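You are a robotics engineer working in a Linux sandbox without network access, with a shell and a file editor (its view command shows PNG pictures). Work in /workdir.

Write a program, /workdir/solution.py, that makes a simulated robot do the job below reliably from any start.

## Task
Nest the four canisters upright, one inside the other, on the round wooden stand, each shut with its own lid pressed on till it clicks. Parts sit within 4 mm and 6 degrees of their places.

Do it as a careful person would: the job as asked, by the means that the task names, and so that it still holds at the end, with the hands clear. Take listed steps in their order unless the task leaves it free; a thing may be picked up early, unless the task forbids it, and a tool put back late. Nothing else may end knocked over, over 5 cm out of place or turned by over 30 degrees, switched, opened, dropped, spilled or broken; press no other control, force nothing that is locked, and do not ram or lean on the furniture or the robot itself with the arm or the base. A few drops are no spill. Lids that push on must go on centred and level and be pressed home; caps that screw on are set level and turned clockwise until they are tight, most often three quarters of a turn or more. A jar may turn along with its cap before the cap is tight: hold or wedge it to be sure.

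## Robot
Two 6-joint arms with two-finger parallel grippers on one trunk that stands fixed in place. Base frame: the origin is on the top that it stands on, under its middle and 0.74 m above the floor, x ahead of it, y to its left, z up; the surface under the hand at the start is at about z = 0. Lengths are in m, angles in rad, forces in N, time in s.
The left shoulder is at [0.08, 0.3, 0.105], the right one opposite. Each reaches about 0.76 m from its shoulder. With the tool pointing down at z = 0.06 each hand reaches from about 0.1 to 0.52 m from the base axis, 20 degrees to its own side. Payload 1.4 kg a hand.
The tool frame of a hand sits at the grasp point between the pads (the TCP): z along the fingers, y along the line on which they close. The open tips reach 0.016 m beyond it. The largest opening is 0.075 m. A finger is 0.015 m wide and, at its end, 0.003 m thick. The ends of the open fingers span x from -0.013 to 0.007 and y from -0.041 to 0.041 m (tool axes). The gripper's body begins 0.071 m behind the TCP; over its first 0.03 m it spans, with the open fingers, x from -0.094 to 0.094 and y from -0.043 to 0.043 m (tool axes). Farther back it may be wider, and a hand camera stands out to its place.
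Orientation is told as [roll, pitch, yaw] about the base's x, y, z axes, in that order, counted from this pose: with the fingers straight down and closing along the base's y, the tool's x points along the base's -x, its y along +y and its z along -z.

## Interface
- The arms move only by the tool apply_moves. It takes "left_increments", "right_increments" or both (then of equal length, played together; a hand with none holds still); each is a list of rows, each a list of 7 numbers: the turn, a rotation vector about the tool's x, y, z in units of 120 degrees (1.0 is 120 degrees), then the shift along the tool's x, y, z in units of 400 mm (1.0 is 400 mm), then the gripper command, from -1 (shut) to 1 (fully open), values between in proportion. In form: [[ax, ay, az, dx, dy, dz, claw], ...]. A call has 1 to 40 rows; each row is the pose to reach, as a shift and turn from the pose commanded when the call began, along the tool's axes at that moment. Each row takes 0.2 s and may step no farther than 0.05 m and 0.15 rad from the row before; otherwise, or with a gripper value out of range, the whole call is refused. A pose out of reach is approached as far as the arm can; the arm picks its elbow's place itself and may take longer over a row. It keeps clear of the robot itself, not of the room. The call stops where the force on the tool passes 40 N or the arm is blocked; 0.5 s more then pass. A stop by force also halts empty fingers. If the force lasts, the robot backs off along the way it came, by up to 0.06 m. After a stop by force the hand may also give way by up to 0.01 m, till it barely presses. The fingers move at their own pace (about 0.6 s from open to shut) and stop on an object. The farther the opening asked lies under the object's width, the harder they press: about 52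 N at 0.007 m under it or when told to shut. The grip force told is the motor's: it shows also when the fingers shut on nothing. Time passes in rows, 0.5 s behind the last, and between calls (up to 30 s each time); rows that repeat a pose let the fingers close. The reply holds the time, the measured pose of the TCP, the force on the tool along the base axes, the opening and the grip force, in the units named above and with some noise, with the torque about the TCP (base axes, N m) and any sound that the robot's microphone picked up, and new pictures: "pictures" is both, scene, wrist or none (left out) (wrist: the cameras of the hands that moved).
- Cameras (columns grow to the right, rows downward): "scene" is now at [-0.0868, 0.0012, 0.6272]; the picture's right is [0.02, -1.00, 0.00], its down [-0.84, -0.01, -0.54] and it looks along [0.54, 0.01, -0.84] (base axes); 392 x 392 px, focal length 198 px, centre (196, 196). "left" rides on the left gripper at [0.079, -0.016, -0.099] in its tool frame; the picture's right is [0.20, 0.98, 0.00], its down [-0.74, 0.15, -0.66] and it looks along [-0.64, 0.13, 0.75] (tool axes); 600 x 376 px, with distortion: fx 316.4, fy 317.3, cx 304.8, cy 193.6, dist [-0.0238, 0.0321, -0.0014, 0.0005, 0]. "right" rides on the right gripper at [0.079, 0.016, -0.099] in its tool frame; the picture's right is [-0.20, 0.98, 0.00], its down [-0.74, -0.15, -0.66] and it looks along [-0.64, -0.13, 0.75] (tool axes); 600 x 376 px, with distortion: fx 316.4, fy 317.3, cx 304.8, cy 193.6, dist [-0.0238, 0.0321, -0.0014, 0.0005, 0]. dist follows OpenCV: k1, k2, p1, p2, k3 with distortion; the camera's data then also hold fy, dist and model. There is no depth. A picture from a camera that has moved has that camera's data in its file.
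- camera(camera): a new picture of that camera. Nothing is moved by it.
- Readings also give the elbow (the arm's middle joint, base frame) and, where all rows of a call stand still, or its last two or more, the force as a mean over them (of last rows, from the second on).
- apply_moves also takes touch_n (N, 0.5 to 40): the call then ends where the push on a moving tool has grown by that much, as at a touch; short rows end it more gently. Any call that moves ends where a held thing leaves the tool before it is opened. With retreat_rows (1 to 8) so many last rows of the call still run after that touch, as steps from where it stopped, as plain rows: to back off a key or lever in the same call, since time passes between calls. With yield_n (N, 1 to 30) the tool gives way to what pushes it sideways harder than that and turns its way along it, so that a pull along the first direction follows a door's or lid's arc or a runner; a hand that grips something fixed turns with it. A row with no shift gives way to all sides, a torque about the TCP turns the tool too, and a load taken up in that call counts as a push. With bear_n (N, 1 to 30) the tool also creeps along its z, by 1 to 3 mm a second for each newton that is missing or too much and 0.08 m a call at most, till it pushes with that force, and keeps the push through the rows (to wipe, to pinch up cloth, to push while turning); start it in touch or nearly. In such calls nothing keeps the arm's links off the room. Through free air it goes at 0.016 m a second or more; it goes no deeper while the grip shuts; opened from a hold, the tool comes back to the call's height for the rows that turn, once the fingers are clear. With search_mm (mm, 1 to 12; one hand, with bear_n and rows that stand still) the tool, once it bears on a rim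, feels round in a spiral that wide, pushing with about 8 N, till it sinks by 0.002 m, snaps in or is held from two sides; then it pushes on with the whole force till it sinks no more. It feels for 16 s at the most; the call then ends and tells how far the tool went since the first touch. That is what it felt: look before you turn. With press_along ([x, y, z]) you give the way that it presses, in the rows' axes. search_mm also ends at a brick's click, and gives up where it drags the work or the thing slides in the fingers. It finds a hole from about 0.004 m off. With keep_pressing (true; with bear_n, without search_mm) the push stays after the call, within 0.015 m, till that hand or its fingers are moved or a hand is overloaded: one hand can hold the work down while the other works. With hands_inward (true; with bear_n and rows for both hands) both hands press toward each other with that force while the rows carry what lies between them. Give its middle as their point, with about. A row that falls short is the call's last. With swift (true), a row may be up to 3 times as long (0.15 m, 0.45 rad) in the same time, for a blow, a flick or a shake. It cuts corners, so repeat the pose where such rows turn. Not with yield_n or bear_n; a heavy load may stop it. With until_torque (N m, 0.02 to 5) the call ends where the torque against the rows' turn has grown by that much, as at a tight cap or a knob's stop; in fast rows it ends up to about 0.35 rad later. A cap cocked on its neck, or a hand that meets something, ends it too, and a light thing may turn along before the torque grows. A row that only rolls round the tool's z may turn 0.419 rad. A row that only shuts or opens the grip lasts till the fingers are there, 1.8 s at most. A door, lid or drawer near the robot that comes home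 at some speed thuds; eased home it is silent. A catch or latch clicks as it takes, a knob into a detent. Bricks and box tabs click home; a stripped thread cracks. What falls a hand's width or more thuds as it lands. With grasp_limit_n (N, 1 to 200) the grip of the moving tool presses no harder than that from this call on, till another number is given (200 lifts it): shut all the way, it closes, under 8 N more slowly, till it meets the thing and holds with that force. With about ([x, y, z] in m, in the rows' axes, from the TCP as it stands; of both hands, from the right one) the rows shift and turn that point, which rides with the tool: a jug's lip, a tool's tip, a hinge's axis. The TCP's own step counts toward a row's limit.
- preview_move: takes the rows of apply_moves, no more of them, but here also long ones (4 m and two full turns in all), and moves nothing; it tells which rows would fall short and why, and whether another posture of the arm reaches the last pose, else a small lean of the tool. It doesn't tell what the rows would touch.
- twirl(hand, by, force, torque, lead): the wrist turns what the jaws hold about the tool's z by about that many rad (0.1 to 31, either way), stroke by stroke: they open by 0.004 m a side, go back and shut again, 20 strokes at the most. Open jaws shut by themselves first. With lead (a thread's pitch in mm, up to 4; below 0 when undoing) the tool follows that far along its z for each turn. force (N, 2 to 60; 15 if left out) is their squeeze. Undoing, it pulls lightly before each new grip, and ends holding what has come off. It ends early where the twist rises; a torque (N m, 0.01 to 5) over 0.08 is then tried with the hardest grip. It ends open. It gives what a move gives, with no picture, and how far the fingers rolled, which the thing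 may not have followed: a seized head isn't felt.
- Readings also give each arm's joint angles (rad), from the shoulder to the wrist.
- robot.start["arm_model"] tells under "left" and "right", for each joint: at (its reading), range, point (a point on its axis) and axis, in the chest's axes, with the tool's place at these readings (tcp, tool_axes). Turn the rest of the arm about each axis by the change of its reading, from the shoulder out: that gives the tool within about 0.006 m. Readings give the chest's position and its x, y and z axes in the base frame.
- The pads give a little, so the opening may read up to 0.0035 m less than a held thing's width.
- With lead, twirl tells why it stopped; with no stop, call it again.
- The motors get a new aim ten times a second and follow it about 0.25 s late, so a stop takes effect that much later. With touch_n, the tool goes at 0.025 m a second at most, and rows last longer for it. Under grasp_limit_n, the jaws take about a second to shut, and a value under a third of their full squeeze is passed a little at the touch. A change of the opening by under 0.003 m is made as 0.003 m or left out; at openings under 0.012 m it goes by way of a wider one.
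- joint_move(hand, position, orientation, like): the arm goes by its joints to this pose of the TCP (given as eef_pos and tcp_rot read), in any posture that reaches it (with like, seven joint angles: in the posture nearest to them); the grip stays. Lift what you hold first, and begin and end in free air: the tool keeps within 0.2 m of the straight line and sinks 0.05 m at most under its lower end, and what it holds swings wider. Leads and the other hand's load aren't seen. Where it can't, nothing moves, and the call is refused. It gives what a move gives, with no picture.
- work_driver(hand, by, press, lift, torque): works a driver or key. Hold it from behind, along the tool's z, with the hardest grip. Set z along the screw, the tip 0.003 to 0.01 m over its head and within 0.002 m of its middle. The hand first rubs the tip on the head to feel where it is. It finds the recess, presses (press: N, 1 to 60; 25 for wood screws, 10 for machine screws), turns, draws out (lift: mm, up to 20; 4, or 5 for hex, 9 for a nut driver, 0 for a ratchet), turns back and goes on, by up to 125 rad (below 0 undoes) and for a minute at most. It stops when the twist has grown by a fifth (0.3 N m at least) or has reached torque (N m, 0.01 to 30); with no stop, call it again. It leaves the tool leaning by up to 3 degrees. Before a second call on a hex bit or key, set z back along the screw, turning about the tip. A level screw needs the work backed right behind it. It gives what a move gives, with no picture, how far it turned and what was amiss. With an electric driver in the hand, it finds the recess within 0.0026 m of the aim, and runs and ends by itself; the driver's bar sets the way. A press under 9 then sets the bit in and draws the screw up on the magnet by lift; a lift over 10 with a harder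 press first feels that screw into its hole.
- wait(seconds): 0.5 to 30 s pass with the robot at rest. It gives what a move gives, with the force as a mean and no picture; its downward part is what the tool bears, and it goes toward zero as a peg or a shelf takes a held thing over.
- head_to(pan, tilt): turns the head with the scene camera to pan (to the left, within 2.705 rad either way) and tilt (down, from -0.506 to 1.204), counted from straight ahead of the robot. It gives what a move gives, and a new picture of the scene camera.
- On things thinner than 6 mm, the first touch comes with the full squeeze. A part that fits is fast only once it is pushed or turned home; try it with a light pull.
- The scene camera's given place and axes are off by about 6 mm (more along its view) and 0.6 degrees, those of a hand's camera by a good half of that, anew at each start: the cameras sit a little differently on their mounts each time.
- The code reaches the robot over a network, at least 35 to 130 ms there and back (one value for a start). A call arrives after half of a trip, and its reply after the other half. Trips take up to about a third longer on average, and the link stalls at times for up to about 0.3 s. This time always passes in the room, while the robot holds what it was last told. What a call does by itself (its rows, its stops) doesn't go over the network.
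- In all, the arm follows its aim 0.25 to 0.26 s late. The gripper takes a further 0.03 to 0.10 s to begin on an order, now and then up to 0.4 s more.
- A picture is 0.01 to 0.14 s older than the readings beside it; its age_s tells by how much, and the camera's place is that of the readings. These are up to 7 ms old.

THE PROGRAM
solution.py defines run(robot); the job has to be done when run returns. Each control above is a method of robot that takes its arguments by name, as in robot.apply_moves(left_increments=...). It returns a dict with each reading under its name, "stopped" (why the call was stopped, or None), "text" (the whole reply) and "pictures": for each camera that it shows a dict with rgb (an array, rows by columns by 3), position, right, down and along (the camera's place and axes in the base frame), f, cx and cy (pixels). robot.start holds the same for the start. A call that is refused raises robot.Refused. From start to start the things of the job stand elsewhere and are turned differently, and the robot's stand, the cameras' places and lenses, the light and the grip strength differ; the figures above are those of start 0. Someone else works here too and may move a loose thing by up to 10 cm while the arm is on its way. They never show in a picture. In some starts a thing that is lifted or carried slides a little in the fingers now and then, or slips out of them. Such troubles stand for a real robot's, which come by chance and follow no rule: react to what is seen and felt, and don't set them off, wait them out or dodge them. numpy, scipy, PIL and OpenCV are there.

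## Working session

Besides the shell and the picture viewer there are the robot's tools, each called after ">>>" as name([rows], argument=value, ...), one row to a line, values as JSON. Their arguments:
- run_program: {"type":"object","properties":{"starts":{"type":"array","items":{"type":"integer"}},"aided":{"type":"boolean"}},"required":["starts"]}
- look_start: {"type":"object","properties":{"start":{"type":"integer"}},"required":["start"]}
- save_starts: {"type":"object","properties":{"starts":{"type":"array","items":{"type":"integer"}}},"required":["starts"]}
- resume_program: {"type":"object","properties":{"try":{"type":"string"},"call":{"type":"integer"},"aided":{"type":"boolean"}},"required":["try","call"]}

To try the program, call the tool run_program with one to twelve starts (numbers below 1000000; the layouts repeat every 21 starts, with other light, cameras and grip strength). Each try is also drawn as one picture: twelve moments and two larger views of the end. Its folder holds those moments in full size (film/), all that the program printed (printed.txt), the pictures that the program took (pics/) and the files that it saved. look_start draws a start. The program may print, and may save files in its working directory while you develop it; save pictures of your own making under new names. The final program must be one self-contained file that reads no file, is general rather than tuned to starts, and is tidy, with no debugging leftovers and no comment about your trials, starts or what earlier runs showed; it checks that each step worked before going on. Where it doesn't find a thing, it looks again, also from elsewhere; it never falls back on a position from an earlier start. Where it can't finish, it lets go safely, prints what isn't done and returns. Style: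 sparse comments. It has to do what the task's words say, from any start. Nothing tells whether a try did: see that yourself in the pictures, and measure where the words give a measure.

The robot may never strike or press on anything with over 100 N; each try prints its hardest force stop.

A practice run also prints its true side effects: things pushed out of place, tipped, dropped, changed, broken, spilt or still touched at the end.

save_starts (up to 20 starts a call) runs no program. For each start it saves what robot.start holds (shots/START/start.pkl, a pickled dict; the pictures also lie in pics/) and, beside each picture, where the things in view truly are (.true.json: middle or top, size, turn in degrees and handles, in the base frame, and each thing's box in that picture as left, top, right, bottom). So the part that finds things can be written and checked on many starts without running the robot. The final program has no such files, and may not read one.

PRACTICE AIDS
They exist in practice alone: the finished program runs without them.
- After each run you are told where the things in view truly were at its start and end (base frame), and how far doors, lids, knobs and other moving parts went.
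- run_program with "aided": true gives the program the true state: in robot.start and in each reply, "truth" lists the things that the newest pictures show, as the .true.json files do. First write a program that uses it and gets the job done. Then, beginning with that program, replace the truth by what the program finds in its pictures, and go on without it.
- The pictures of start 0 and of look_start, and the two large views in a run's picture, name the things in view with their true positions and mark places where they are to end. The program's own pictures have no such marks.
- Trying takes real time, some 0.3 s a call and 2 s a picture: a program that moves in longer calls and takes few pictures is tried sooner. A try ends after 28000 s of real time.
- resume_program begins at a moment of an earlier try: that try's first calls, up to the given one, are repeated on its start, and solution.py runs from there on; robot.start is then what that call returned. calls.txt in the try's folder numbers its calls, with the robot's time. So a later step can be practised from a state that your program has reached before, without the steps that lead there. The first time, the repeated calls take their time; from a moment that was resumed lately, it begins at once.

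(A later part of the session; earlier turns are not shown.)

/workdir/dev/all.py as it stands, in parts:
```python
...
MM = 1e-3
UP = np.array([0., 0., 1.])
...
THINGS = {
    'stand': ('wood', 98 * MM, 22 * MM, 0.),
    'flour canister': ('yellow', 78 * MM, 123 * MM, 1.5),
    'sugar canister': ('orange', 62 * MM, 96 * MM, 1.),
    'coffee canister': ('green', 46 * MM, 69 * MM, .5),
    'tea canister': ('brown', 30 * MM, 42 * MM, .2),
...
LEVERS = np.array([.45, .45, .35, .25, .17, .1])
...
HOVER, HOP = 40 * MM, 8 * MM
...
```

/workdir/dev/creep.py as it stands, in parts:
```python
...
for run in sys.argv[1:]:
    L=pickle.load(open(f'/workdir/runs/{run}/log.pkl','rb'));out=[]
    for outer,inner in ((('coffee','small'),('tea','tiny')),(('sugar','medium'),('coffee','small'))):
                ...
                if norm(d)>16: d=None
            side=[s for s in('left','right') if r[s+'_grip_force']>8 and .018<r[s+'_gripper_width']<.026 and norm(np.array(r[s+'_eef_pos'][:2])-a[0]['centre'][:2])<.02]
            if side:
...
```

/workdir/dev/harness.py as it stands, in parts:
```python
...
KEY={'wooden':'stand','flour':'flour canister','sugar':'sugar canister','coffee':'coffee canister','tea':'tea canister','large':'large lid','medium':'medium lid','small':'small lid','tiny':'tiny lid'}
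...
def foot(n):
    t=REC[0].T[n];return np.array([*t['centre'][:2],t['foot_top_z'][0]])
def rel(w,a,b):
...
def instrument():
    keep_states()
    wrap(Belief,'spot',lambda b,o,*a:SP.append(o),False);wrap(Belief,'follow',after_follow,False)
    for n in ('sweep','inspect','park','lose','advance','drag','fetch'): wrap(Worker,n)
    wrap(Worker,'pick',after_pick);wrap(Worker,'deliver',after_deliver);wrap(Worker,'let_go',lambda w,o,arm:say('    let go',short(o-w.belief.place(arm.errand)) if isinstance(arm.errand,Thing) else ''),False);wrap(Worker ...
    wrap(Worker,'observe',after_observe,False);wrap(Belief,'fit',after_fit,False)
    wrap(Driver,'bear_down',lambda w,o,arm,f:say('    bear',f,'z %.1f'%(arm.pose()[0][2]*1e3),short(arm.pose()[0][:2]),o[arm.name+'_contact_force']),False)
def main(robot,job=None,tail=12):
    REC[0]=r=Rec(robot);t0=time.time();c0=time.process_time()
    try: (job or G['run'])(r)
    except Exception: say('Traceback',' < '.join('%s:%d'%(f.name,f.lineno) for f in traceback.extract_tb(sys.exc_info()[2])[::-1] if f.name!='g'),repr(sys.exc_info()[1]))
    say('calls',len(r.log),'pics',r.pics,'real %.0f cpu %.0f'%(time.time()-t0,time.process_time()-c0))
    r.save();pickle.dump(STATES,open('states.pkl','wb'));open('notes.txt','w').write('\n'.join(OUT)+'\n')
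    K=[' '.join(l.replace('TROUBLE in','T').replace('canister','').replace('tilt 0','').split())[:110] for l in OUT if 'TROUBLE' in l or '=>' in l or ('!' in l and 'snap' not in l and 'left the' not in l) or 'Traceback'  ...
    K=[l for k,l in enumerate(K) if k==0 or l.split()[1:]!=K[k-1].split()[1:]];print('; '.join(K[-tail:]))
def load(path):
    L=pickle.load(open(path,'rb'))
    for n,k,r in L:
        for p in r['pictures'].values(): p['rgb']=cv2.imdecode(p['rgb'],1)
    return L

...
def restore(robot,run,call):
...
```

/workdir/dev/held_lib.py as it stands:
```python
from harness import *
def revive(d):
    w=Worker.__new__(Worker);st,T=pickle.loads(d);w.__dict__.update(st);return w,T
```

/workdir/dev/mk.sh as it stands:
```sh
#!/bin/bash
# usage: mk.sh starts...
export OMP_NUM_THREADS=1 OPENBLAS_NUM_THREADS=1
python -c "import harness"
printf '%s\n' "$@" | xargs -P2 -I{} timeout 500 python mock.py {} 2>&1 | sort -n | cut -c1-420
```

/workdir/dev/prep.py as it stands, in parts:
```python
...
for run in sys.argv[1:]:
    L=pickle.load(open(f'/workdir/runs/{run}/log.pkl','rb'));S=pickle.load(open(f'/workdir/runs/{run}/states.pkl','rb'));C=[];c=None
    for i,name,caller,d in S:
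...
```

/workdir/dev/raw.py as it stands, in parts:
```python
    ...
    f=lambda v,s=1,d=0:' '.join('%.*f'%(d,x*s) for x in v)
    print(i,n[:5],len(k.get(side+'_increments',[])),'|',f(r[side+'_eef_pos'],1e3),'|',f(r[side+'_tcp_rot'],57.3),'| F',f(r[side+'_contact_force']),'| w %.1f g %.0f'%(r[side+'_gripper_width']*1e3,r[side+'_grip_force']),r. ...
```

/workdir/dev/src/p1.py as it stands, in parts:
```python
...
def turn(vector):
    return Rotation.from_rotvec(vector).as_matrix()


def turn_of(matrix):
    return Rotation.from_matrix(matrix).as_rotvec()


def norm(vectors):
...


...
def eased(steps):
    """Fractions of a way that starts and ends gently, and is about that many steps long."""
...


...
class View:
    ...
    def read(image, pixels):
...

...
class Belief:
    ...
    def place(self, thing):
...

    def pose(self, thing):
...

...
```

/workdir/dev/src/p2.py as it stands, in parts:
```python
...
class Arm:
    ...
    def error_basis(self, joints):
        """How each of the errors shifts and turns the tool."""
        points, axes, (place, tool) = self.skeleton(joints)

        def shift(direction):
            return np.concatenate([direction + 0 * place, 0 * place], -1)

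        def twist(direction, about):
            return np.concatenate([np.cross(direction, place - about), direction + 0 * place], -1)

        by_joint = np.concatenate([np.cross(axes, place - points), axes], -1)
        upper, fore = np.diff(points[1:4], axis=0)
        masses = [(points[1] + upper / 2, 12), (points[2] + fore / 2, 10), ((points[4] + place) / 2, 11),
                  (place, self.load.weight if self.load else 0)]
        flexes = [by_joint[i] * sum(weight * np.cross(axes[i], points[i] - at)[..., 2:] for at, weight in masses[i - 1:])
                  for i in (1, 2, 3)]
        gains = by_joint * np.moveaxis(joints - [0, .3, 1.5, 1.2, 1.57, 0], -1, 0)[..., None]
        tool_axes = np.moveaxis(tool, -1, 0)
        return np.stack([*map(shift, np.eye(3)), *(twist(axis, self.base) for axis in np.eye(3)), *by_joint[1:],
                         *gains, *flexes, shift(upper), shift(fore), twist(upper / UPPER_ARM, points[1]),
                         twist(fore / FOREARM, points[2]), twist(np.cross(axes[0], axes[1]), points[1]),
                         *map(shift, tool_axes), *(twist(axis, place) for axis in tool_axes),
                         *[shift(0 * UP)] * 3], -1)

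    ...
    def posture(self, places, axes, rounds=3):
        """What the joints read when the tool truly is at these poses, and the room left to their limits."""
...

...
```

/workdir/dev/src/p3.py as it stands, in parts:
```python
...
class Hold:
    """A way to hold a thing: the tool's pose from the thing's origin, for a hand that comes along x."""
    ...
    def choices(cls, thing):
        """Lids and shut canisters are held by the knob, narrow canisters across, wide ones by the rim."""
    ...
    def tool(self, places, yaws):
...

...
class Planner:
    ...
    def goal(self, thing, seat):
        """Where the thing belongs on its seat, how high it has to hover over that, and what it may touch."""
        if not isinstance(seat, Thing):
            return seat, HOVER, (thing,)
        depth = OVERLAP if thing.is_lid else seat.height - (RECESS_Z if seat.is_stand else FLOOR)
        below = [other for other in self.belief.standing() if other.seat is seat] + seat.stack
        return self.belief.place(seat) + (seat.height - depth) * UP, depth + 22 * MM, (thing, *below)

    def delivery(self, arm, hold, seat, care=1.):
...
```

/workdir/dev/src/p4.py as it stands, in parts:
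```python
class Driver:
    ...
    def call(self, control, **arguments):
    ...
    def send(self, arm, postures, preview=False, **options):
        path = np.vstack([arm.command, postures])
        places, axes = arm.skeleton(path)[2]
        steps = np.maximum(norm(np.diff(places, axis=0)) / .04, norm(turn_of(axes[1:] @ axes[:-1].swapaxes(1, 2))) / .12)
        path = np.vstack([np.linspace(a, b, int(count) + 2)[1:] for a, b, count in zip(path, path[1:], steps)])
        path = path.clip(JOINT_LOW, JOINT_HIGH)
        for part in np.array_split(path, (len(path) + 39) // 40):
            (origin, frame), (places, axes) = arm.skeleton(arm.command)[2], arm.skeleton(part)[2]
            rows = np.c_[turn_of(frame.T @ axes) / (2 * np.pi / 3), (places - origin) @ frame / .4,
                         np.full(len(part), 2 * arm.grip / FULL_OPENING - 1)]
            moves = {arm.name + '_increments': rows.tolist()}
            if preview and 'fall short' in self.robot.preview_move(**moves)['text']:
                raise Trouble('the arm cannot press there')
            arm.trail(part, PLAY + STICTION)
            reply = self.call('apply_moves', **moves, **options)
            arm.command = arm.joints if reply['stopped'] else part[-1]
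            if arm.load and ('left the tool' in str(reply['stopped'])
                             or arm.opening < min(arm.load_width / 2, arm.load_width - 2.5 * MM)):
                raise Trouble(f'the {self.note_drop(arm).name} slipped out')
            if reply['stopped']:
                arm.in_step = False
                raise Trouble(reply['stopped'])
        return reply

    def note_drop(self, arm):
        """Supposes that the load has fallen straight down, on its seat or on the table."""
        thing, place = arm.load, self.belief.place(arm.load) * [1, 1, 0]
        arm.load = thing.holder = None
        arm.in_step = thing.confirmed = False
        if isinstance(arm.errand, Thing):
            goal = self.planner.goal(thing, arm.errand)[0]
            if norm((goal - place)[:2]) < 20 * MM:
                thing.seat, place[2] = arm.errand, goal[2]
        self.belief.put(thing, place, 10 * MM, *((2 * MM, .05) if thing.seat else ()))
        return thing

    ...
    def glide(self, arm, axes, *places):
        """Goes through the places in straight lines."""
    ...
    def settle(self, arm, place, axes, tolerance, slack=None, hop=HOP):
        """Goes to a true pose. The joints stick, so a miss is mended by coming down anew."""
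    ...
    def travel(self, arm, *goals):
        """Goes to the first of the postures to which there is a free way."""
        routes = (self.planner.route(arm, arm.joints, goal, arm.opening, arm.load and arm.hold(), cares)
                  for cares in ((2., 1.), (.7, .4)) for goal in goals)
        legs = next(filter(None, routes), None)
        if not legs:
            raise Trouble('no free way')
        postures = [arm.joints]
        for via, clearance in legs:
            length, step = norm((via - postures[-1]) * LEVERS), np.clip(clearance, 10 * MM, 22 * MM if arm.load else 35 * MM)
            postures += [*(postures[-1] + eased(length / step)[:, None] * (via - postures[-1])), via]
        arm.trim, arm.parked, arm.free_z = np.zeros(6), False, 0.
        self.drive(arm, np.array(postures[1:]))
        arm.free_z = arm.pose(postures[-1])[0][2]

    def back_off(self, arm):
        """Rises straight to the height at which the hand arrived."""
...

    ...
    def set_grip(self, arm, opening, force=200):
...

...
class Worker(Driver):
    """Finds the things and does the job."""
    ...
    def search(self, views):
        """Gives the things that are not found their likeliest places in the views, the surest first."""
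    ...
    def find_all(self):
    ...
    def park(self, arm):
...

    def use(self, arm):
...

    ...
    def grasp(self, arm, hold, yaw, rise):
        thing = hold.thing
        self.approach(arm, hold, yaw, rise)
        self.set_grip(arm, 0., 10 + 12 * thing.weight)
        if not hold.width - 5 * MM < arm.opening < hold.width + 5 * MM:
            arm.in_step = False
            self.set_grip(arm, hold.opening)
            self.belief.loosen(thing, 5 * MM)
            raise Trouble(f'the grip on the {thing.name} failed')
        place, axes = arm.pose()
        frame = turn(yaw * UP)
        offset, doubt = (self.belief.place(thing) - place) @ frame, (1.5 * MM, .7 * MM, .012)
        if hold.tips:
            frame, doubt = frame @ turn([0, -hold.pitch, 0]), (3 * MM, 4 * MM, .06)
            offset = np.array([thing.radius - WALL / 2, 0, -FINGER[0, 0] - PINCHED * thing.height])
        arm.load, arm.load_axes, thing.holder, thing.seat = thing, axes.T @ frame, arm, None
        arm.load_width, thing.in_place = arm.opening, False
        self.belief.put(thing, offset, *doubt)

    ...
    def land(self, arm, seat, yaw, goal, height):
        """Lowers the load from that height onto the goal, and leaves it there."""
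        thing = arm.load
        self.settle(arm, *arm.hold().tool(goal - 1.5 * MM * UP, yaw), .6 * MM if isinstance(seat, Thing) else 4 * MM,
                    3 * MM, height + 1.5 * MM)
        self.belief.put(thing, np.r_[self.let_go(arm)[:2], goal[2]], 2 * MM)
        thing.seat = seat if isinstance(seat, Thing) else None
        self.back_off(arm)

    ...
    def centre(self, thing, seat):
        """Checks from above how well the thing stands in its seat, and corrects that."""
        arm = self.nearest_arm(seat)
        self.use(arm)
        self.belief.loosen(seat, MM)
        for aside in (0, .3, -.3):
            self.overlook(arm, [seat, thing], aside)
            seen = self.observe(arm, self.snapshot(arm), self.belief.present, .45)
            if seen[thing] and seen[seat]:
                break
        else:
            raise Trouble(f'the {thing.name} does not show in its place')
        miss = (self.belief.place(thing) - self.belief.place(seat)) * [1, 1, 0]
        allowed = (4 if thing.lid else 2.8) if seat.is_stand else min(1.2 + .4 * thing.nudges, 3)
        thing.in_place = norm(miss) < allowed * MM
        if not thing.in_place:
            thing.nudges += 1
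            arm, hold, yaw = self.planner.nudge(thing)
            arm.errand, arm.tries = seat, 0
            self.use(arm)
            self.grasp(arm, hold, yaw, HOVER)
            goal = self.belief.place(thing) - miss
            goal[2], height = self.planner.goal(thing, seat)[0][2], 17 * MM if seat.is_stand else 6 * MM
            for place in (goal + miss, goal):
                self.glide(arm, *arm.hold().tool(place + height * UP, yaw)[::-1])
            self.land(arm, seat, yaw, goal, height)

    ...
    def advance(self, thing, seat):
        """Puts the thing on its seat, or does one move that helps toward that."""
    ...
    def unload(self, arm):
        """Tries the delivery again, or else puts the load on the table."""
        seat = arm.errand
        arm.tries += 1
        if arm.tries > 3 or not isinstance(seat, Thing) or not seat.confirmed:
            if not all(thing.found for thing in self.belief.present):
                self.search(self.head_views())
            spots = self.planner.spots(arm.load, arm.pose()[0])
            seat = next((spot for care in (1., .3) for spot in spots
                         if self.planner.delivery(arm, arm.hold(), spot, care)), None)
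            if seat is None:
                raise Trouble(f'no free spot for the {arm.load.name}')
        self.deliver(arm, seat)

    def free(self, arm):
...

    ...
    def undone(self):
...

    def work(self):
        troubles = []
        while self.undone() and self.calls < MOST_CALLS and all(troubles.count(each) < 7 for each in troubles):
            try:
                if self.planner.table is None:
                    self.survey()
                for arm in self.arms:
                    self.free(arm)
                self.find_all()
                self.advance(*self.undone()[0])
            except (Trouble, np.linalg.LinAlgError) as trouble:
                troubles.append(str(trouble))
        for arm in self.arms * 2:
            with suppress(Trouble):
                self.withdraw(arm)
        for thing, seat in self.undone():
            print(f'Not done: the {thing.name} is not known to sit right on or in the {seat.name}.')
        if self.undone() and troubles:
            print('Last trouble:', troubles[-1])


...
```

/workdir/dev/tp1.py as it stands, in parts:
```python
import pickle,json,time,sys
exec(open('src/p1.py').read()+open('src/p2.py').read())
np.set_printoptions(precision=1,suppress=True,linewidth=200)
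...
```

```bash
cd /workdir/dev; cat > slides.py <<'E'
"""slides.py RUN... : changes of the true pose of the held thing in the believed tool frame"""
from harness import *
from held_lib import revive
for run in sys.argv[1:]:
    L=pickle.load(open(f'/workdir/runs/{run}/log.pkl','rb'));S=pickle.load(open(f'/workdir/runs/{run}/states.pkl','rb'));out=[]
    w,_=revive(S[-1][3])
    for arm in w.arms:
        prev=None;n_h=0;arm.load=None
        for i,(n,k,r) in enumerate(L):
            if r[arm.name+'_grip_force']<6 or r[arm.name+'_gripper_width']<.001: prev=None;continue
            arm.read(r);p,a=arm.pose();best=None
            for t in r.get('truth',[]):
                key=KEY.get(t['name'].split()[0])
                if not key or key=='stand': continue
                c=np.array(t['centre']);wd=r[arm.name+'_gripper_width']
                if 'lid' in key and .018<wd<.026 and norm(c-p)<.035 or 'lid' not in key and (wd<.008 and abs(norm((c-p)[:2])-THINGS[key][1])<.015 and abs(t['foot_top_z'][1]-p[2])<.025 or wd>.05 and key[0]=='t'and norm(c-p)<.04): best=key,turn(-np.arctan2(-a[1,0],-a[0,0])*UP)@(c-p)*1e3,t['tilt']
            if not best: continue
            if prev and prev[0]==best[0] and (norm(best[1]-prev[1])>4) and len(k.get(arm.name+'_increments',[0]*9))>2: out.append('%d %s %s t%d>%d'%(i,best[0][:3],(best[1]-prev[1]).round().astype(int).tolist(),prev[2],best[2]))
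            prev=best
    print(run[2:].replace('start',''),' | '.join(out)[:420])
E
python slides.py $(ls ../runs | grep '^03[345]')
```

```text
3_1 85 tin [-4, 0, -5] t0>0
3_11 101 tea [-1, 3, -8] t19>6 | 141 tin [-6, 0, -7] t0>0 | 160 tin [-5, -2, 0] t11>0 | 276 med [-3, -4, -1] t13>1 | 313 flo [-4, -2, 0] t0>1
3_14 265 sma [-6, 3, 1] t0>3 | 266 sma [4, -4, 0] t3>1 | 64 tea [-1, 16, 0] t1>0 | 65 tea [13, -3, 0] t0>1 | 157 sug [2, 5, 0] t1>0 | 295 med [4, 6, 1] t1>10 | 296 med [1, 4, -1] t10>1 | 333 flo [3, 4, 1] t1>8 | 334 flo [-7, 6, -2] t8>1 | 363 med [-4, -6, -1] t0>0 | 410 lar [-3, -4, 0] t1>0
3_3 64 tea [3, -6, 1] t1>10 | 65 tea [4, -9, -1] t10>9 | 156 sma [-2, -6, 0] t1>1 | 157 sma [3, -8, 1] t1>1 | 192 sug [5, 6, 0] t0>10 | 193 sug [-3, 3, -1] t10>0 | 215 sma [3, 11, 0] t3>0 | 244 med [-1, 4, 0] t6>1 | 279 flo [13, -4, 1] t1>10 | 280 flo [-7, -4, -1] t10>1 | 307 med [0, -6, 0] t0>1 | 308 med [0, -9, 1] t1>2 | 311 med [-3, 3, 0] t1>0 | 353 lar [-5, 4, 0] t5>1 | 355 lar [4, 0, 0] t1>0 | 357 lar [-4, 2, -1] t0
3_5 119 tin [-4, 3, 1] t1>0 | 211 sma [-4, 5, 2] t1>0 | 243 sma [9, -6, -1] t1>1 | 421 lar [3, -3, 2] t1>10 | 422 lar [2, -4, -1] t10>0 | 60 tea [-2, 6, -1] t2>10 | 61 tea [0, 5, 1] t10>1 | 185 sma [0, 7, 0] t0>4 | 186 sma [2, 5, 1] t4>0 | 290 med [-1, 5, 0] t1>2 | 326 flo [-3, 3, 0] t0>1 | 353 med [-3, -3, -1] t1>1 | 446 lar [-1, -4, 0] t1>1 | 464 lar [-3, 0, -6] t0>0
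3_6 62 tea [4, 1, 1] t0>2 | 148 sma [4, 2, 0] t1>0 | 219 med [4, 1, 2] t1>6
4_10 89 tin [6, -3, 2] t1>15 | 123 tin [-3, 2, 2] t1>0 | 61 tea [4, 3, 7] t1>6 | 174 sma [3, -2, -3] t2>1 | 191 sma [-3, 0, -5] t0>0 | 254 med [-3, 0, -4] t0>0 | 332 lar [4, -3, 1] t1>7 | 333 lar [-2, 0, -4] t7>1
4_12 62 tin [5, 0, 1] t2>3 | 63 tin [2, -5, -1] t3>3 | 83 tin [-5, 0, -10] t0>0 | 103 tin [3, 4, 1] t0>11 | 104 tin [-5, 3, -1] t11>0 | 152 sma [5, 2, 2] t2>7 | 153 sma [-4, 6, 0] t7>1 | 220 sug [2, 5, -2] t2>0 | 239 sma [4, 2, -2] t1>0 | 286 med [6, 3, 2] t1>14 | 287 med [-6, 3, -1] t14>0 | 321 flo [4, 2, -1] t1>5 | 322 flo [-4, 3, 2] t5>1 | 325 flo [4, 1, -2] t0>3 | 355 med [5, 0, 0] t0>6 | 356 med [-2, 5, -1] t6>1 | 40
4_13 64 tin [-5, 3, 1] t4>2 | 128 tin [-7, -1, -1] t10>2 | 210 sma [-5, 3, 0] t1>0 | 211 sma [-7, 1, 0] t0>1 | 274 med [2, -5, -1] t0>8 | 275 med [-7, -3, 0] t8>0 | 312 flo [-1, 6, 2] t1>1 | 374 lar [4, -2, 1] t1>1 | 376 lar [-3, 3, 0] t1>1 | 389 lar [-2, 0, -4] t0>0 | 88 tin [4, 2, 1] t1>0
4_15 62 tea [5, 0, 1] t2>1 | 84 tin [-3, 3, 0] t8>1 | 118 tin [7, -4, 1] t1>15 | 171 sma [8, -4, 0] t1>6 | 172 sma [4, 0, 0] t6>1 | 205 sma [-5, -1, 0] t1>1 | 233 med [3, -5, 0] t2>0 | 321 med [-4, 2, 0] t1>1 | 350 lar [-4, 2, 0] t4>0
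4_16 63 tea [10, 0, -1] t0>1 | 64 tea [7, -4, 1] t1>1 | 170 sma [-1, -7, 1] t2>3 | 173 sma [4, 1, 0] t0>1 | 187 sma [5, 0, 0] t1>1 | 246 sma [4, 6, 0] t1>0 | 273 med [0, 5, 0] t1>1 | 275 med [4, -1, 0] t1>0 | 309 flo [6, -5, -1] t1>1 | 337 med [2, -8, 1] t1>1 | 338 med [1, -7, 0] t1>1 | 383 lar [-6, 1, 0] t6>0
4_18 61 tin [-5, 8, 1] t1>5 | 62 tin [2, 7, 1] t5>3 | 79 tin [-3, 0, -5] t0>0 | 95 tin [3, 3, 1] t1>9 | 96 tin [-3, -10, -1] t9>2 | 124 sma [0, -10, 0] t1>5 | 161 sug [8, 5, -2] t2>7 | 186 sma [0, 4, 0] t1>5 | 187 sma [0, 6, 1] t5>2 | 188 sma [4, 4, 0] t2>1 | 282 med [-3, -7, -1] t0>1 | 309 lar [-1, 4, 0] t1>1 | 310 lar [0, 5, 0] t1>1
4_19 62 tea [2, 4, 1] t1>1 | 84 tin [6, -3, 0] t1>8 | 85 tin [-5, -8, -1] t8>1 | 121 tin [0, 8, 1] t0>1 | 151 sma [6, 7, 0] t1>9 | 219 med [5, 5, 0] t1>1 | 242 med [-2, 0, -5] t0>0 | 259 flo [-3, -8, -2] t2>1 | 279 flo [3, 3, 2] t1>1 | 352 lar [6, -2, 1] t0>15 | 353 lar [-4, -7, 0] t15>1
4_20 65 tin [-3, 3, -2] t15>0 | 307 flo [4, -1, 0] t1>6 | 308 flo [-5, -1, 1] t6>0
4_8 63 tin [4, -4, -3] t1>9 | 65 tin [-7, 0, -2] t13>0 | 95 tin [6, 1, 0] t5>20 | 96 tin [-4, 5, -1] t20>7 | 177 tin [-1, 4, 0] t6>1 | 202 sma [6, 3, 1] t2>8 | 203 sma [-1, 5, 0] t8>1 | 235 sug [4, 0, 0] t2>7 | 237 sug [-6, -1, -1] t7>1 | 259 sma [-2, -5, 0] t1>2 | 397 lar [-1, -4, -1] t3>0
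4_9 214 sma [2, -4, -1] t0>1 | 239 sma [1, 2, -5] t1>10 | 240 sma [-5, 1, -1] t10>3 | 265 sma [5, -2, -1] t1>3
5_42 295 flo [2, -3, 4] t1>5 | 319 flo [-3, -2, 3] t2>5 | 326 flo [4, 0, -1] t9>4 | 364 flo [6, 4, -3] t8>2 | 367 flo [-6, -2, 1] t2>7 | 528 lar [-3, 0, -7] t0>0
5_44 85 tin [-1, 3, -7] t1>1 | 149 sma [3, 3, 3] t2>10 | 269 med [-3, 1, -3] t0>0 | 286 flo [7, 1, 1] t0>6 | 287 flo [-6, -2, -4] t6>1 | 308 flo [-3, -2, -8] t2>1 | 431 lar [-3, 1, -5] t0>0
5_46 405 lar [-2, 0, -4] t0>0
5_49 61 tea [4, -1, 0] t0>12 | 62 tea [0, -4, -1] t12>1 | 156 sma [4, -1, 1] t3>9
5_55 64 tin [4, -1, -1] t2>6 | 65 tin [2, 3, 1] t6>1 | 122 tin [-6, 1, -2] t8>1 | 177 sma [-4, 1, -1] t7>1 | 195 sma [-3, 0, -6] t0>0 | 245 med [-5, 1, -1] t11>0
5_59 64 tea [4, -5, -1] t1>0 | 108 tin [-3, 1, -3] t0>0 | 173 sma [-1, 0, -4] t0>0 | 349 lar [4, -1, 0] t1>7 | 350 lar [-4, 2, 0] t7>0
5_8 64 tin [3, -3, 1] t1>7 | 66 tin [-8, -2, -1] t14>1 | 197 sma [9, 1, 2] t2>16 | 394 lar [6, -1, 1] t1>15 | 395 lar [-6, -1, -1] t15>1
5_9 212 sma [0, -4, -1] t0>1 | 143 tin [4, 1, 2] t2>13 | 145 tin [-3, -1, -4] t5>2 | 165 tin [-2, 1, -4] t0>0 | 238 sma [-6, 2, -3] t13>0 | 259 sma [-2, -1, -5] t0>0 | 310 med [-2, 2, -4] t1>1 | 329 med [0, -1, -4] t0>0 | 413 lar [4, 2, 1] t1>15
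```

```bash
cd /workdir; cat > /workdir/solution.py <<'F'
import pickle,numpy as np
GRIP=None
def run(robot):
    L=pickle.load(open('/workdir/runs/035_start42/log.pkl','rb'));out=[]
    for i in range(229,446):
        n,k,r0=L[i];k=dict(k)
        if i!=230: k.pop('pictures',None)
        if i==426 and GRIP: k['grasp_limit_n']=GRIP
        r=getattr(robot,n)(**k)
        T={t['name'].split()[0]:t for t in r.get('truth',[])}
        if i>=425 and 'coffee' in T:
            d=(np.array(T['coffee']['centre'])-T['sugar']['centre'])*1e3;out.append('%d(%.0f,%.0f)z%.0f'%(i,d[0],d[1],T['sugar']['foot_top_z'][0]*1e3))
    print(' '.join(out))
F
```

```text
(no output)
```

>>> resume_program(try="035_start42", call=240, aided=true)

```text
start 42: the program ran to its end; ended at 987 s after 217 calls; force stops 0; side effects: none; picture: runs/040_start42/film.png
truly, at the start (base frame, m): wooden stand middle [0.465, -0.042, 0.011], turned 91.0 degrees; flour canister middle [0.174, -0.15, 0.062], turned -10.0 degrees; sugar canister middle [0.195, 0.091, 0.048], turned -82.0 degrees; coffee canister middle [0.243, 0.283, 0.035], turned 107.0 degrees; tea canister middle [0.487, -0.395, 0.021], turned -108.0 degrees; large canister lid middle [0.485, 0.16, 0.014], turned 0.0 degrees; medium canister lid middle [0.537, -0.239, 0.014], turned -77.0 degrees; small canister lid middle [0.607, -0.439, 0.014], turned 12.0 degrees; tiny canister lid middle [0.458, 0.323, 0.014], turned 73.0 degrees
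truly, at the end (base frame, m): wooden stand middle [0.466, -0.042, 0.011], turned 91.0 degrees; flour canister middle [0.465, -0.04, 0.072], turned -43.0 degrees; sugar canister middle [0.465, -0.045, 0.062], turned -120.0 degrees; coffee canister middle [0.466, -0.046, 0.052], turned -23.0 degrees; large canister lid middle [0.485, 0.16, 0.014], turned 0.0 degrees; medium canister lid middle [0.465, -0.045, 0.116], turned -51.0 degrees; small canister lid middle [0.466, -0.046, 0.093], turned -66.0 degrees
425(0,0)z0 426(1,0)z0 427(0,0)z34 428(0,0)z34 429(0,0)z34 430(1,0)z101 431(0,0)z102 432(0,0)z161 433(0,1)z160 434(0,0)z151 435(0,0)z22 436(0,0)z22 437(0,0)z20 438(1,0)z19 439(0,0)z21 440(0,0)z14 441(1,0)z14 442(0,0)z14 443(0,0)z14 444(0,0)z16 445(1,-1)z14
```

```bash
cd /workdir/dev; python - <<'E'
import re,glob,numpy as np,collections
D=collections.defaultdict(list)
for f in glob.glob('/workdir/runs/03[345]*/notes.txt'):
    shut=False;seen=set()
    for l in open(f):
        if 'shut flour' in l: shut=True
        m=re.search(r'check (\w+) true \[(.*?)\].*believed \[(.*?)\]',l)
        if m:
            t,b=(np.array(m[i].split(),float) for i in (2,3));k=m[1]+('2' if shut else '')
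            if abs(t[2]-b[2])<2: D[k].append(np.r_[t[:2],b[:2],k not in seen]);seen.add(k)
for k,v in D.items():
    v=np.array(v);e=v[:,2:4]-v[:,:2];f=v[v[:,4]>0];print(k,len(v),'bias',e.mean(0).round(2),'sd',e.std(0).round(2),'first true mean',f[:,:2].mean(0).round(2),'sd',f[:,:2].std(0).round(2),'max',np.hypot(*f[:,:2].T).max().round(1))
E
cat > tl.py <<'E'
"""tl.py RUN... : time from grip to release of filled canisters"""
import sys,re,pickle
for run in sys.argv[1:]:
    L=pickle.load(open(f'/workdir/runs/{run}/log.pkl','rb'));N=open(f'/workdir/runs/{run}/notes.txt').read().split('\n');o=[];shut=set();c0=int(N[0].split()[0]) if 'survey' not in N[0] else 0
    for l in N:
        w=l.split()
        if len(w)>2 and w[1]=='shut': shut.add(w[2])
        if len(w)>3 and w[1]=='pick' and w[3] in shut-{'tea'}:
            s=w[2];i=int(w[0])-c0
            while i<len(L)-1 and not(L[i][2][s+'_grip_force']>8 and L[i][2][s+'_gripper_width']>.01): i+=1
            j=i;d=[]
            while j<len(L)-1 and L[j][2][s+'_grip_force']>8: j+=1;d.append('%.1f%s'%(L[j][2]['time_s']-L[j-1][2]['time_s'],'p'*bool(L[j][2]['pictures'])))
            o.append('%s %.0fs: %s'%(w[3],L[j-1][2]['time_s']-L[i][2]['time_s'],' '.join(d[:-1])))
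    print(run,'\n   '.join(o))
E
python tl.py 035_start8 035_start59 035_start55
```

```text
tea 33 bias [ 0.23 -0.05] sd [0.57 0.55] first true mean [ 0.13 -0.17] sd [0.74 0.87] max 2.2
coffee 26 bias [0.21 0.26] sd [0.51 0.6 ] first true mean [ 0.   -0.14] sd [0.6  0.69] max 2.2
flour 24 bias [0.05 0.2 ] sd [1.06 0.93] first true mean [ 0.43 -0.04] sd [1.28 1.23] max 2.2
sugar 39 bias [ 0.7  -0.06] sd [0.71 0.51] first true mean [ 0.48 -0.39] sd [0.93 0.64] max 2.8
flour2 17 bias [-0.08  0.03] sd [0.42 0.37] first true mean [0.12 0.06] sd [1.28 1.  ] max 3.0
035_start8 coffee 38s: 1.9 0.8p 1.3p 8.5 7.8 0.8p 5.0 1.2 1.8 3.6 2.0 0.8p 1.3 1.2
   sugar 50s: 2.0 0.8p 1.3p 7.2 6.6 6.6 0.8p 6.4 5.8 1.0 1.8 1.8 4.2 0.8p 1.5 1.2
035_start59 coffee 33s: 2.1 0.8p 1.4p 7.1 6.3 0.8p 4.3 1.2 1.9 3.6 0.8p 1.5 1.2
   sugar 34s: 2.1 0.8p 1.4p 3.5 0.9p 7.4 1.3 4.4 1.8 0.8p 1.5 1.9 1.2 1.8 1.9 1.8
035_start55 coffee 32s: 2.6 0.8p 1.4p 9.0 0.9p 5.6 1.0 1.9 3.6 0.9p 1.6 1.8 1.3
   sugar 36s: 2.1 0.8p 1.4p 6.2 5.9 0.8p 7.9 1.2 1.9 4.2 0.8p 1.5 1.3
```

```bash
cd /workdir/dev; python - <<'E'
def sub(f,a,b):
    s=open(f).read();assert s.count(a)==1,(a,s.count(a));open(f,'w').write(s.replace(a,b))
sub('src/p3.py',"""        return self.belief.place(seat) + (seat.height - depth) * UP, depth + 22 * MM, (thing, *below)
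""","""        place = self.belief.place(seat) + (seat.height - depth) * UP
        if not thing.is_lid:  # The seat may be a little off on its own seat, so the difference is split.
            place[:2] = np.mean([self.belief.place(each)[:2] for each in seat.stack], 0)
        return place, depth + 22 * MM, (thing, *below)
""")
sub('src/p4.py',"""        miss = (self.belief.place(thing) - self.belief.place(seat)) * [1, 1, 0]
        allowed = (4 if thing.lid else 2.8) if seat.is_stand else min(1.2 + .4 * thing.nudges, 3)
""","""        target = self.planner.goal(thing, seat)[0]
        miss = (self.belief.place(thing) - target) * [1, 1, 0]
        allowed = (4 if thing.lid else 2.8) if seat.is_stand else min(1.5 + .3 * thing.nudges, 2.8)
""")
sub('src/p4.py',"""            goal = self.belief.place(thing) - miss
            goal[2], height = self.planner.goal(thing, seat)[0][2], 17 * MM if seat.is_stand else 6 * MM
""","""            goal = np.r_[(self.belief.place(thing) - miss)[:2], target[2]]
            height = 17 * MM if seat.is_stand else 6 * MM
""")
sub('src/p4.py',"""        self.settle(arm, *arm.hold().tool(goal - 1.5 * MM * UP, yaw), .6 * MM if isinstance(seat, Thing) else 4 * MM,
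                    3 * MM, height + 1.5 * MM)
""","""        tolerance = .7 * MM if isinstance(seat, Thing) and not seat.is_stand else 4 * MM
        self.settle(arm, *arm.hold().tool(goal - 1.5 * MM * UP, yaw), tolerance, 3 * MM, height + 1.5 * MM)
""")
sub('src/p4.py',"if arm.tries > 3 or not","if arm.tries > (3 if arm.load.has_knob else 1) or not")
sub('src/p4.py',"self.set_grip(arm, 0., 10 + 12 * thing.weight)","self.set_grip(arm, 0., 10 + (4 if thing.has_knob else 12) * thing.weight)")
sub('src/p4.py',"""            length, step = norm((via - postures[-1]) * LEVERS), np.clip(clearance, 10 * MM, 22 * MM if arm.load else 35 * MM)
            postures += [*(postures[-1] + eased(length / step)[:, None] * (via - postures[-1])), via]
""","""            way = via - postures[-1]
            step = np.clip(1.3 * clearance, 10 * MM, 24 * MM if arm.load and not arm.load.has_knob else 36 * MM)
            postures += [*(postures[-1] + eased(norm(way * LEVERS) / step)[:, None] * way), via]
""")
sub('src/p4.py',"""        steps = np.maximum(norm(np.diff(places, axis=0)) / .04, norm(turn_of(axes[1:] @ axes[:-1].swapaxes(1, 2))) / .12)
""","""        twists = turn_of(axes[1:] @ axes[:-1].swapaxes(1, 2))
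        steps = np.maximum(norm(np.diff(places, axis=0)) / .04, norm(twists) / .12)
""")
sub('src/p2.py',"""        flexes = [by_joint[i] * sum(weight * np.cross(axes[i], points[i] - at)[..., 2:] for at, weight in masses[i - 1:])
""","""        flexes = [by_joint[i] * sum(load * np.cross(axes[i], points[i] - at)[..., 2:] for at, load in masses[i - 1:])
""")
E
cd ..; python - <<'E'
import pickle
L=pickle.load(open('/workdir/runs/035_start42/log.pkl','rb'));print(L[142][2]['time_s'])
E
grep -v preview runs/035_start42/calls.txt | sed -n '142p'; cat > /workdir/solution.py <<'F'
import sys; sys.path.insert(0,'/workdir/dev')
import harness
from harness import *
harness.instrument();harness.STATES=type('N',(list,),{'append':lambda s,x:None})();harness.checkpoint=lambda w:None
def job(r):
    w=harness.restore(r,'035_start42',142);Th=w.things;sug=Th['sugar canister'];arm=w.arms[1]
    w.park(w.arms[0]);w.call('head_to',pan=.5,tilt=.9);Worker.glance=lambda s,a:0
    while not sug.lid:
        for a in w.arms: w.free(a)
        w.advance(*w.undone()[0])
    def off():
        T={t['name'].split()[0]:t for t in r.log[-1][2]['truth']};c=lambda n:np.array(T[n]['centre'])*1e3
        R=turn(-np.radians(T['coffee']['yaw'])*UP)
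        return np.r_[(R@(c('coffee')-c('sugar')))[:2],(R@(c('tiny')-c('coffee')))[:2]]
    home=w.belief.place(sug);f=open('creep.txt','w');rng=np.random.default_rng(1)
    for k in range(56):
        pitch,g=(.74,.6,.74,.86)[k//2%4],(38,19)[k%2]
        try:
            hold=[h for h in Hold.choices(sug) if abs(h.pitch-pitch)<.01][0];yaw=1.237+rng.uniform(-.1,.1)
            sug.weight=(g-10)/4;w.grasp(arm,hold,yaw,HOVER);sug.weight=2.45;a=off();t0=r.log[-1][2]['time_s'];w.back_off(arm)
            for p,y in (([.29,.04,.1],.55),([.44+rng.uniform(-.02,.01),-.042,.155],.576)):
                w.travel(arm,arm.posture(*arm.hold().tool(np.array(p),y))[0]);w.call('wait',seconds=1)
            pl,ax=arm.pose();w.glide(arm,ax,pl-.09*UP);w.call('wait',seconds=5)
            arm.errand=home;w.travel(arm,arm.posture(*arm.hold().tool(home+HOVER*UP,1.237))[0]);w.land(arm,home,1.237,home,HOP);d=off()-a
            print(k,pitch,g,'%.0fs'%(r.log[-1][2]['time_s']-t0),'%.1f %.1f'%(norm(d[:2]),norm(d[2:])),off().round(),file=f,flush=True)
        except Trouble as e:
            print(k,pitch,g,'T',e,file=f,flush=True);arm.errand=None
            for _ in range(3):
                with suppress(Trouble): w.free(arm);w.find_all()
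            w.use(arm)
        for l in r.log[:-1]: l[2]['pictures']={}
def run(robot):
    harness.main(robot,job,4)
F
```

```text
338.9
148 338.9 s apply_moves
```

>>> resume_program(try="035_start42", call=148, aided=true)

```text
start 42: the program crashed; ended at 3195 s after 1402 calls; force stops 0; side effects: none; picture: runs/041_start42/film.png
truly, at the start (base frame, m): wooden stand middle [0.465, -0.042, 0.011], turned 91.0 degrees; flour canister middle [0.174, -0.15, 0.062], turned -10.0 degrees; sugar canister middle [0.195, 0.091, 0.048], turned -82.0 degrees; coffee canister middle [0.243, 0.283, 0.035], turned 107.0 degrees; tea canister middle [0.487, -0.395, 0.021], turned -108.0 degrees; large canister lid middle [0.485, 0.16, 0.014], turned 0.0 degrees; medium canister lid middle [0.537, -0.239, 0.014], turned -77.0 degrees; small canister lid middle [0.607, -0.439, 0.014], turned 12.0 degrees; tiny canister lid middle [0.458, 0.323, 0.014], turned 73.0 degrees
truly, at the end (base frame, m): wooden stand middle [0.465, -0.042, 0.011], turned 91.0 degrees; flour canister middle [0.174, -0.15, 0.062], turned -10.0 degrees; sugar canister middle [0.194, 0.096, 0.048], turned -167.0 degrees; coffee canister middle [0.195, 0.103, 0.039], turned -67.0 degrees; large canister lid middle [0.485, 0.16, 0.014], turned 0.0 degrees; medium canister lid middle [0.194, 0.096, 0.102], turned -98.0 degrees; small canister lid middle [0.195, 0.103, 0.079], turned -110.0 degrees
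Traceback (most recent call last):
  File "solution.py", line 33, in run
    harness.main(robot,job,4)
    ~~~~~~~~~~~~^^^^^^^^^^^^^
  File "/workdir/dev/harness.py", line 110, in main
    r.save();pickle.dump(STATES,open('states.pkl','wb'));open('notes.txt','w').write('\n'.join(OUT)+'\n')
             ~~~~~~~~~~~^^^^^^^^^^^^^^^^^^^^^^^^^^^^^^^^
_pickle.PicklingError: Can't pickle <class '<run_path>.N'>: import of module '<run_path>' failed
```

```bash
cd /workdir; tr -s ' ' < runs/041_start42/creep.txt | sed 's/\. / /g; s/\.\]/]/' | cut -c1-44 | paste - - - | column -t -s$'\t'
```

```text
bash: column: command not found
```

```bash
cd /workdir; wc -l runs/041_start42/creep.txt; tr -s ' ' < runs/041_start42/creep.txt | sed 's/\. / /g; s/\.\]/]/' | cut -c1-50 | paste -d'|' - - -
```

```text
56 runs/041_start42/creep.txt
0 0.74 38 33s 1.4 0.0 [2 1 0 0]|1 0.74 19 33s 1.6 0.0 [3 3 0 0]|2 0.6 38 34s 0.1 1.0 [ 2 3 -0 -1]
3 0.6 19 34s 1.1 1.0 [ 4 4 1 -0]|4 0.74 38 33s 2.2 1.0 [ 6 4 -0 -1]|5 0.74 19 34s 1.1 1.0 [5 4 0 0]
6 0.86 38 34s 0.8 0.0 [4 4 0 0]|7 0.86 19 33s 0.9 0.0 [5 6 0 0]|8 0.74 38 33s 1.2 1.4 [4 5 0 1]
9 0.74 19 33s 1.1 1.4 [4 5 0 1]|10 0.6 38 32s 0.4 0.9 [3 5 1 1]|11 0.6 19 33s 1.4 1.0 [5 6 0 0]
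12 0.74 38 36s 1.6 1.0 [5 5 1 2]|13 0.74 19 33s 1.0 1.0 [5 5 2 2]|14 0.86 38 33s 1.0 0.1 [5 6 2 1]
15 0.86 19 33s 0.1 1.0 [4 5 2 2]|16 0.74 38 33s 1.1 1.0 [4 6 2 1]|17 0.74 19 32s 2.3 1.0 [4 4 2 2]
18 0.6 38 32s 0.9 0.7 [5 4 1 3]|19 0.6 19 31s 1.0 1.0 [4 5 2 2]|20 0.74 38 34s 0.9 0.1 [5 4 2 2]
21 0.74 19 33s 0.1 1.0 [4 5 2 2]|22 0.86 38 33s 0.6 0.2 [4 5 2 2]|23 0.86 19 33s 0.0 1.0 [4 5 3 3]
24 0.74 38 33s 0.4 0.3 [4 5 3 3]|25 0.74 19 33s 0.2 0.2 [4 5 3 3]|26 0.6 38 T the hand is held up
27 0.6 19 35s 1.3 0.2 [0 3 3 2]|28 0.74 38 34s 0.3 1.0 [1 3 2 2]|29 0.74 19 33s 1.2 1.3 [0 4 4 2]
30 0.86 38 32s 0.9 0.9 [-0 4 3 3]|31 0.86 19 33s 1.1 1.0 [-1 4 2 2]|32 0.74 38 33s 1.1 1.0 [-2 5 3 3]
33 0.74 19 32s 1.9 0.3 [-3 7 3 3]|34 0.6 38 35s 1.0 1.6 [-2 6 1 3]|35 0.6 19 34s 1.4 1.0 [-2 6 2 3]
36 0.74 38 33s 0.9 1.0 [-2 5 2 4]|37 0.74 19 33s 2.2 1.4 [-3 7 2 2]|38 0.86 38 33s 0.8 1.0 [-2 7 2 2]
39 0.86 19 34s 0.5 0.2 [-2 7 2 2]|40 0.74 38 33s 0.1 0.9 [-3 6 3 3]|41 0.74 19 33s 1.1 1.2 [-2 6 2 3]
42 0.6 38 32s 0.5 0.3 [-3 6 3 3]|43 0.6 19 36s 0.5 0.2 [-2 7 2 2]|44 0.74 38 34s 1.1 1.0 [-3 6 2 2]
45 0.74 19 33s 1.4 1.0 [-4 6 2 2]|46 0.86 38 33s 0.9 0.1 [-4 5 3 3]|47 0.86 19 33s 1.9 1.3 [-6 4 2 3]
48 0.74 38 33s 1.2 0.8 [-4 4 1 3]|49 0.74 19 33s 1.3 0.9 [-6 4 0 4]|50 0.6 38 32s 3.2 1.5 [-6 2 -1 3]
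51 0.6 19 33s 1.0 0.9 [-7 3 -1 3]|52 0.74 38 33s 1.1 1.4 [-6 3 -2 3]|53 0.74 19 33s 1.4 1.4 [-5 3 -3 3]
54 0.86 38 34s 0.6 0.6 [-6 2 -3 3]|55 0.86 19 33s 1.0 0.2 [-6 4 -3 3]|
```

```bash
cd /workdir/dev; python - <<'E'
def sub(f,a,b):
    s=open(f).read();assert s.count(a)==1,(a,s.count(a));open(f,'w').write(s.replace(a,b))
sub('src/p4.py',"""        arm.in_step = thing.confirmed = False
        if isinstance""","""        arm.in_step = thing.confirmed = False
        if thing.is_full:
            print(f'The shut {thing.name} fell; what is in it may have shifted, and cannot be checked.')
        if isinstance""")
sub('src/p4.py',"except (Trouble, np.linalg.LinAlgError) as trouble:","except (Trouble, ValueError) as trouble:")
E
./mk.sh 0 4 11 14 | cut -c1-200; cp all.py ../solution.py; python -m pyflakes ../solution.py 2>&1 | head; awk 'length>120' ../solution.py; cp -r src src_042
```

```text
0 OK   r:tea/0.05>(0.30,-0.02) l:tin/0.05 l:tea/0.05 r:sma/0.60>(0.30,-0.02) l:sma/0.05 l:cof/0.33 r:med/0.20 r:flo/0.33 r:sug/0.74 l:lar/0.60 14s
4 OK   r:tea/0.74>(0.44,0.12) l:tin/0.05 l:tea/0.20 r:sma/0.86>(0.34,0.18) l:sma/0.05 l:cof/0.60 r:med/0.60 r:flo/0.20 r:sug/0.60 r:lar/0.20 13s
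11 OK   r:flo/0.05>(0.30,-0.42) r:tea/0.90FETCH>(0.46,-0.54) r:tin/0.60 r:tea/0.20 r:DRAG sma/0.70>(0.63,-0.29) r:sma/0.60 r:cof/0.33 r:med/0.33 r:flo/0.20 r:sug/0.60 r:lar/0.33 29s
14 OK   r:tea/0.74>(0.18,0.04) l:tin/0.05 r:tea/0.05 r:sug/0.05>(0.16,0.06) r:DRAG sma/1.05>(0.72,-0.34) r:DRAG sma/0.70>(0.64,-0.36) r:sma/0.60 l:cof/0.33 r:med/0.46 r:flo/0.20 r:sug/0.60 r:lar/0.33 
python3.13: No module named pyflakes
```

>>> run_program(starts=[100,101])

```text
start 100: the program ran to its end; ended at 875 s after 449 calls; force stops 0; side effects: none; picture: runs/042_start100/film.png
truly, at the start (base frame, m): wooden stand middle [0.375, 0.25, 0.011], turned -90.0 degrees; flour canister middle [0.503, 0.477, 0.062], turned -91.0 degrees; sugar canister middle [0.668, 0.168, 0.048], turned -89.0 degrees; coffee canister middle [0.448, 0.032, 0.035], turned -79.0 degrees; tea canister middle [0.538, 0.632, 0.021], turned 85.0 degrees; large canister lid middle [0.263, 0.045, 0.014], turned -174.0 degrees; medium canister lid middle [0.319, 0.47, 0.014], turned 155.0 degrees; small canister lid middle [0.216, 0.697, 0.014], turned 99.0 degrees; tiny canister lid middle [0.212, -0.148, 0.014], turned 156.0 degrees
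truly, at the end (base frame, m): wooden stand middle [0.375, 0.25, 0.011], turned -90.0 degrees; flour canister middle [0.376, 0.248, 0.072], turned -121.0 degrees; large canister lid middle [0.376, 0.248, 0.139], turned -132.0 degrees

start 101: the program ran to its end; ended at 802 s after 412 calls; force stops 0; side effects: none; picture: runs/042_start101/film.png
truly, at the start (base frame, m): wooden stand middle [0.375, -0.25, 0.011], turned -90.0 degrees; flour canister middle [0.518, 0.015, 0.062], turned 178.0 degrees; sugar canister middle [0.587, -0.308, 0.048], turned -117.0 degrees; coffee canister middle [0.438, -0.473, 0.035], turned -96.0 degrees; tea canister middle [0.429, 0.157, 0.021], turned 152.0 degrees; large canister lid middle [0.299, -0.451, 0.014], turned -180.0 degrees; medium canister lid middle [0.158, -0.158, 0.014], turned -163.0 degrees; small canister lid middle [0.154, 0.06, 0.014], turned 80.0 degrees; tiny canister lid middle [0.416, -0.647, 0.014], turned 54.0 degrees
truly, at the end (base frame, m): wooden stand middle [0.375, -0.25, 0.011], turned -90.0 degrees; flour canister middle [0.376, -0.251, 0.072], turned 171.0 degrees; sugar canister middle [0.375, -0.25, 0.062], turned -87.0 degrees; coffee canister middle [0.374, -0.25, 0.052], turned -62.0 degrees; tea canister middle [0.372, -0.251, 0.043], turned 20.0 degrees; large canister lid middle [0.376, -0.251, 0.139], turned -137.0 degrees; medium canister lid middle [0.375, -0.25, 0.116], turned -174.0 degrees; tiny canister lid middle [0.372, -0.251, 0.07], turned 109.0 degrees
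```

View /workdir/runs/042_start100/film.png

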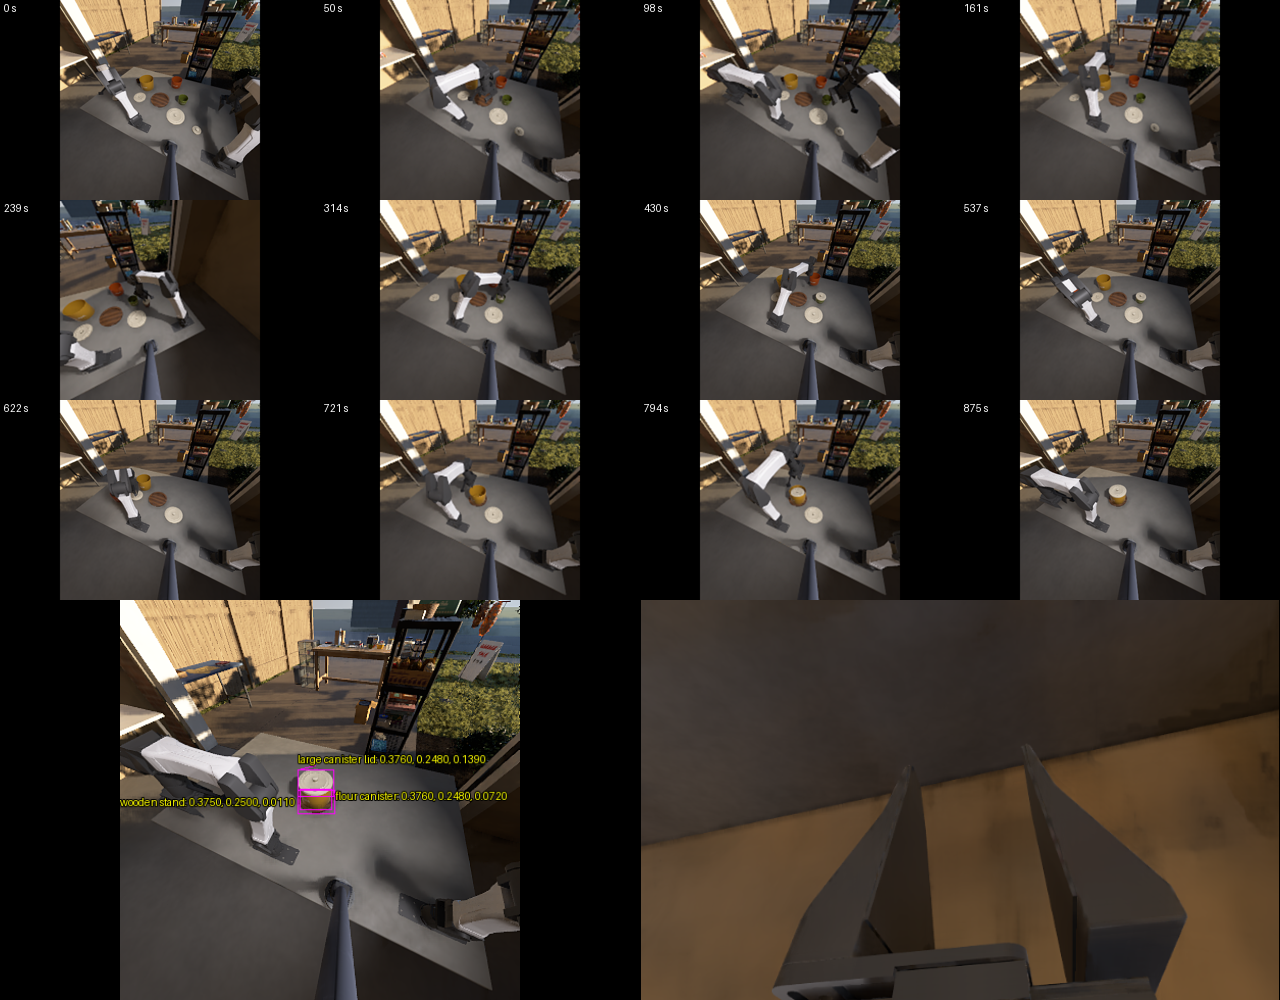

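```bash
cd /workdir/runs/042_start100; ls; ls pics | wc -l; ls pics | tail -6; cat printed.txt; ls film; tail -3 calls.txt; cat pics/$(ls pics | grep json | tail -1) | head -c 600; df -h /workdir | tail -1
```

```text
calls.txt
film
film.png
pics
printed.txt
solution.py
206
460_left.json
460_left.png
466_left.json
466_left.png
488_left.json
488_left.png
00_0s.png
01_50s.png
02_98s.png
03_161s.png
04_239s.png
05_314s.png
06_430s.png
07_537s.png
08_622s.png
09_721s.png
10_794s.png
11_875s.png
447 865.8 s apply_moves
448 870.9 s apply_moves
449 875.5 s apply_moves
{"position": [0.1984, 0.2848, 0.2608], "right": [-0.2596, 0.9657, -0.0069], "down": [0.6813, 0.1882, 0.7073], "along": [0.6844, 0.1789, -0.7069], "f": 316.4, "cx": 304.8, "cy": 193.6, "fy": 317.3, "dist": [-0.0238, 0.0321, -0.0014, 0.0005, 0], "model": "radial", "age_s": 0.037}/dev/vda        252G  6.7G   75G   9% /
```

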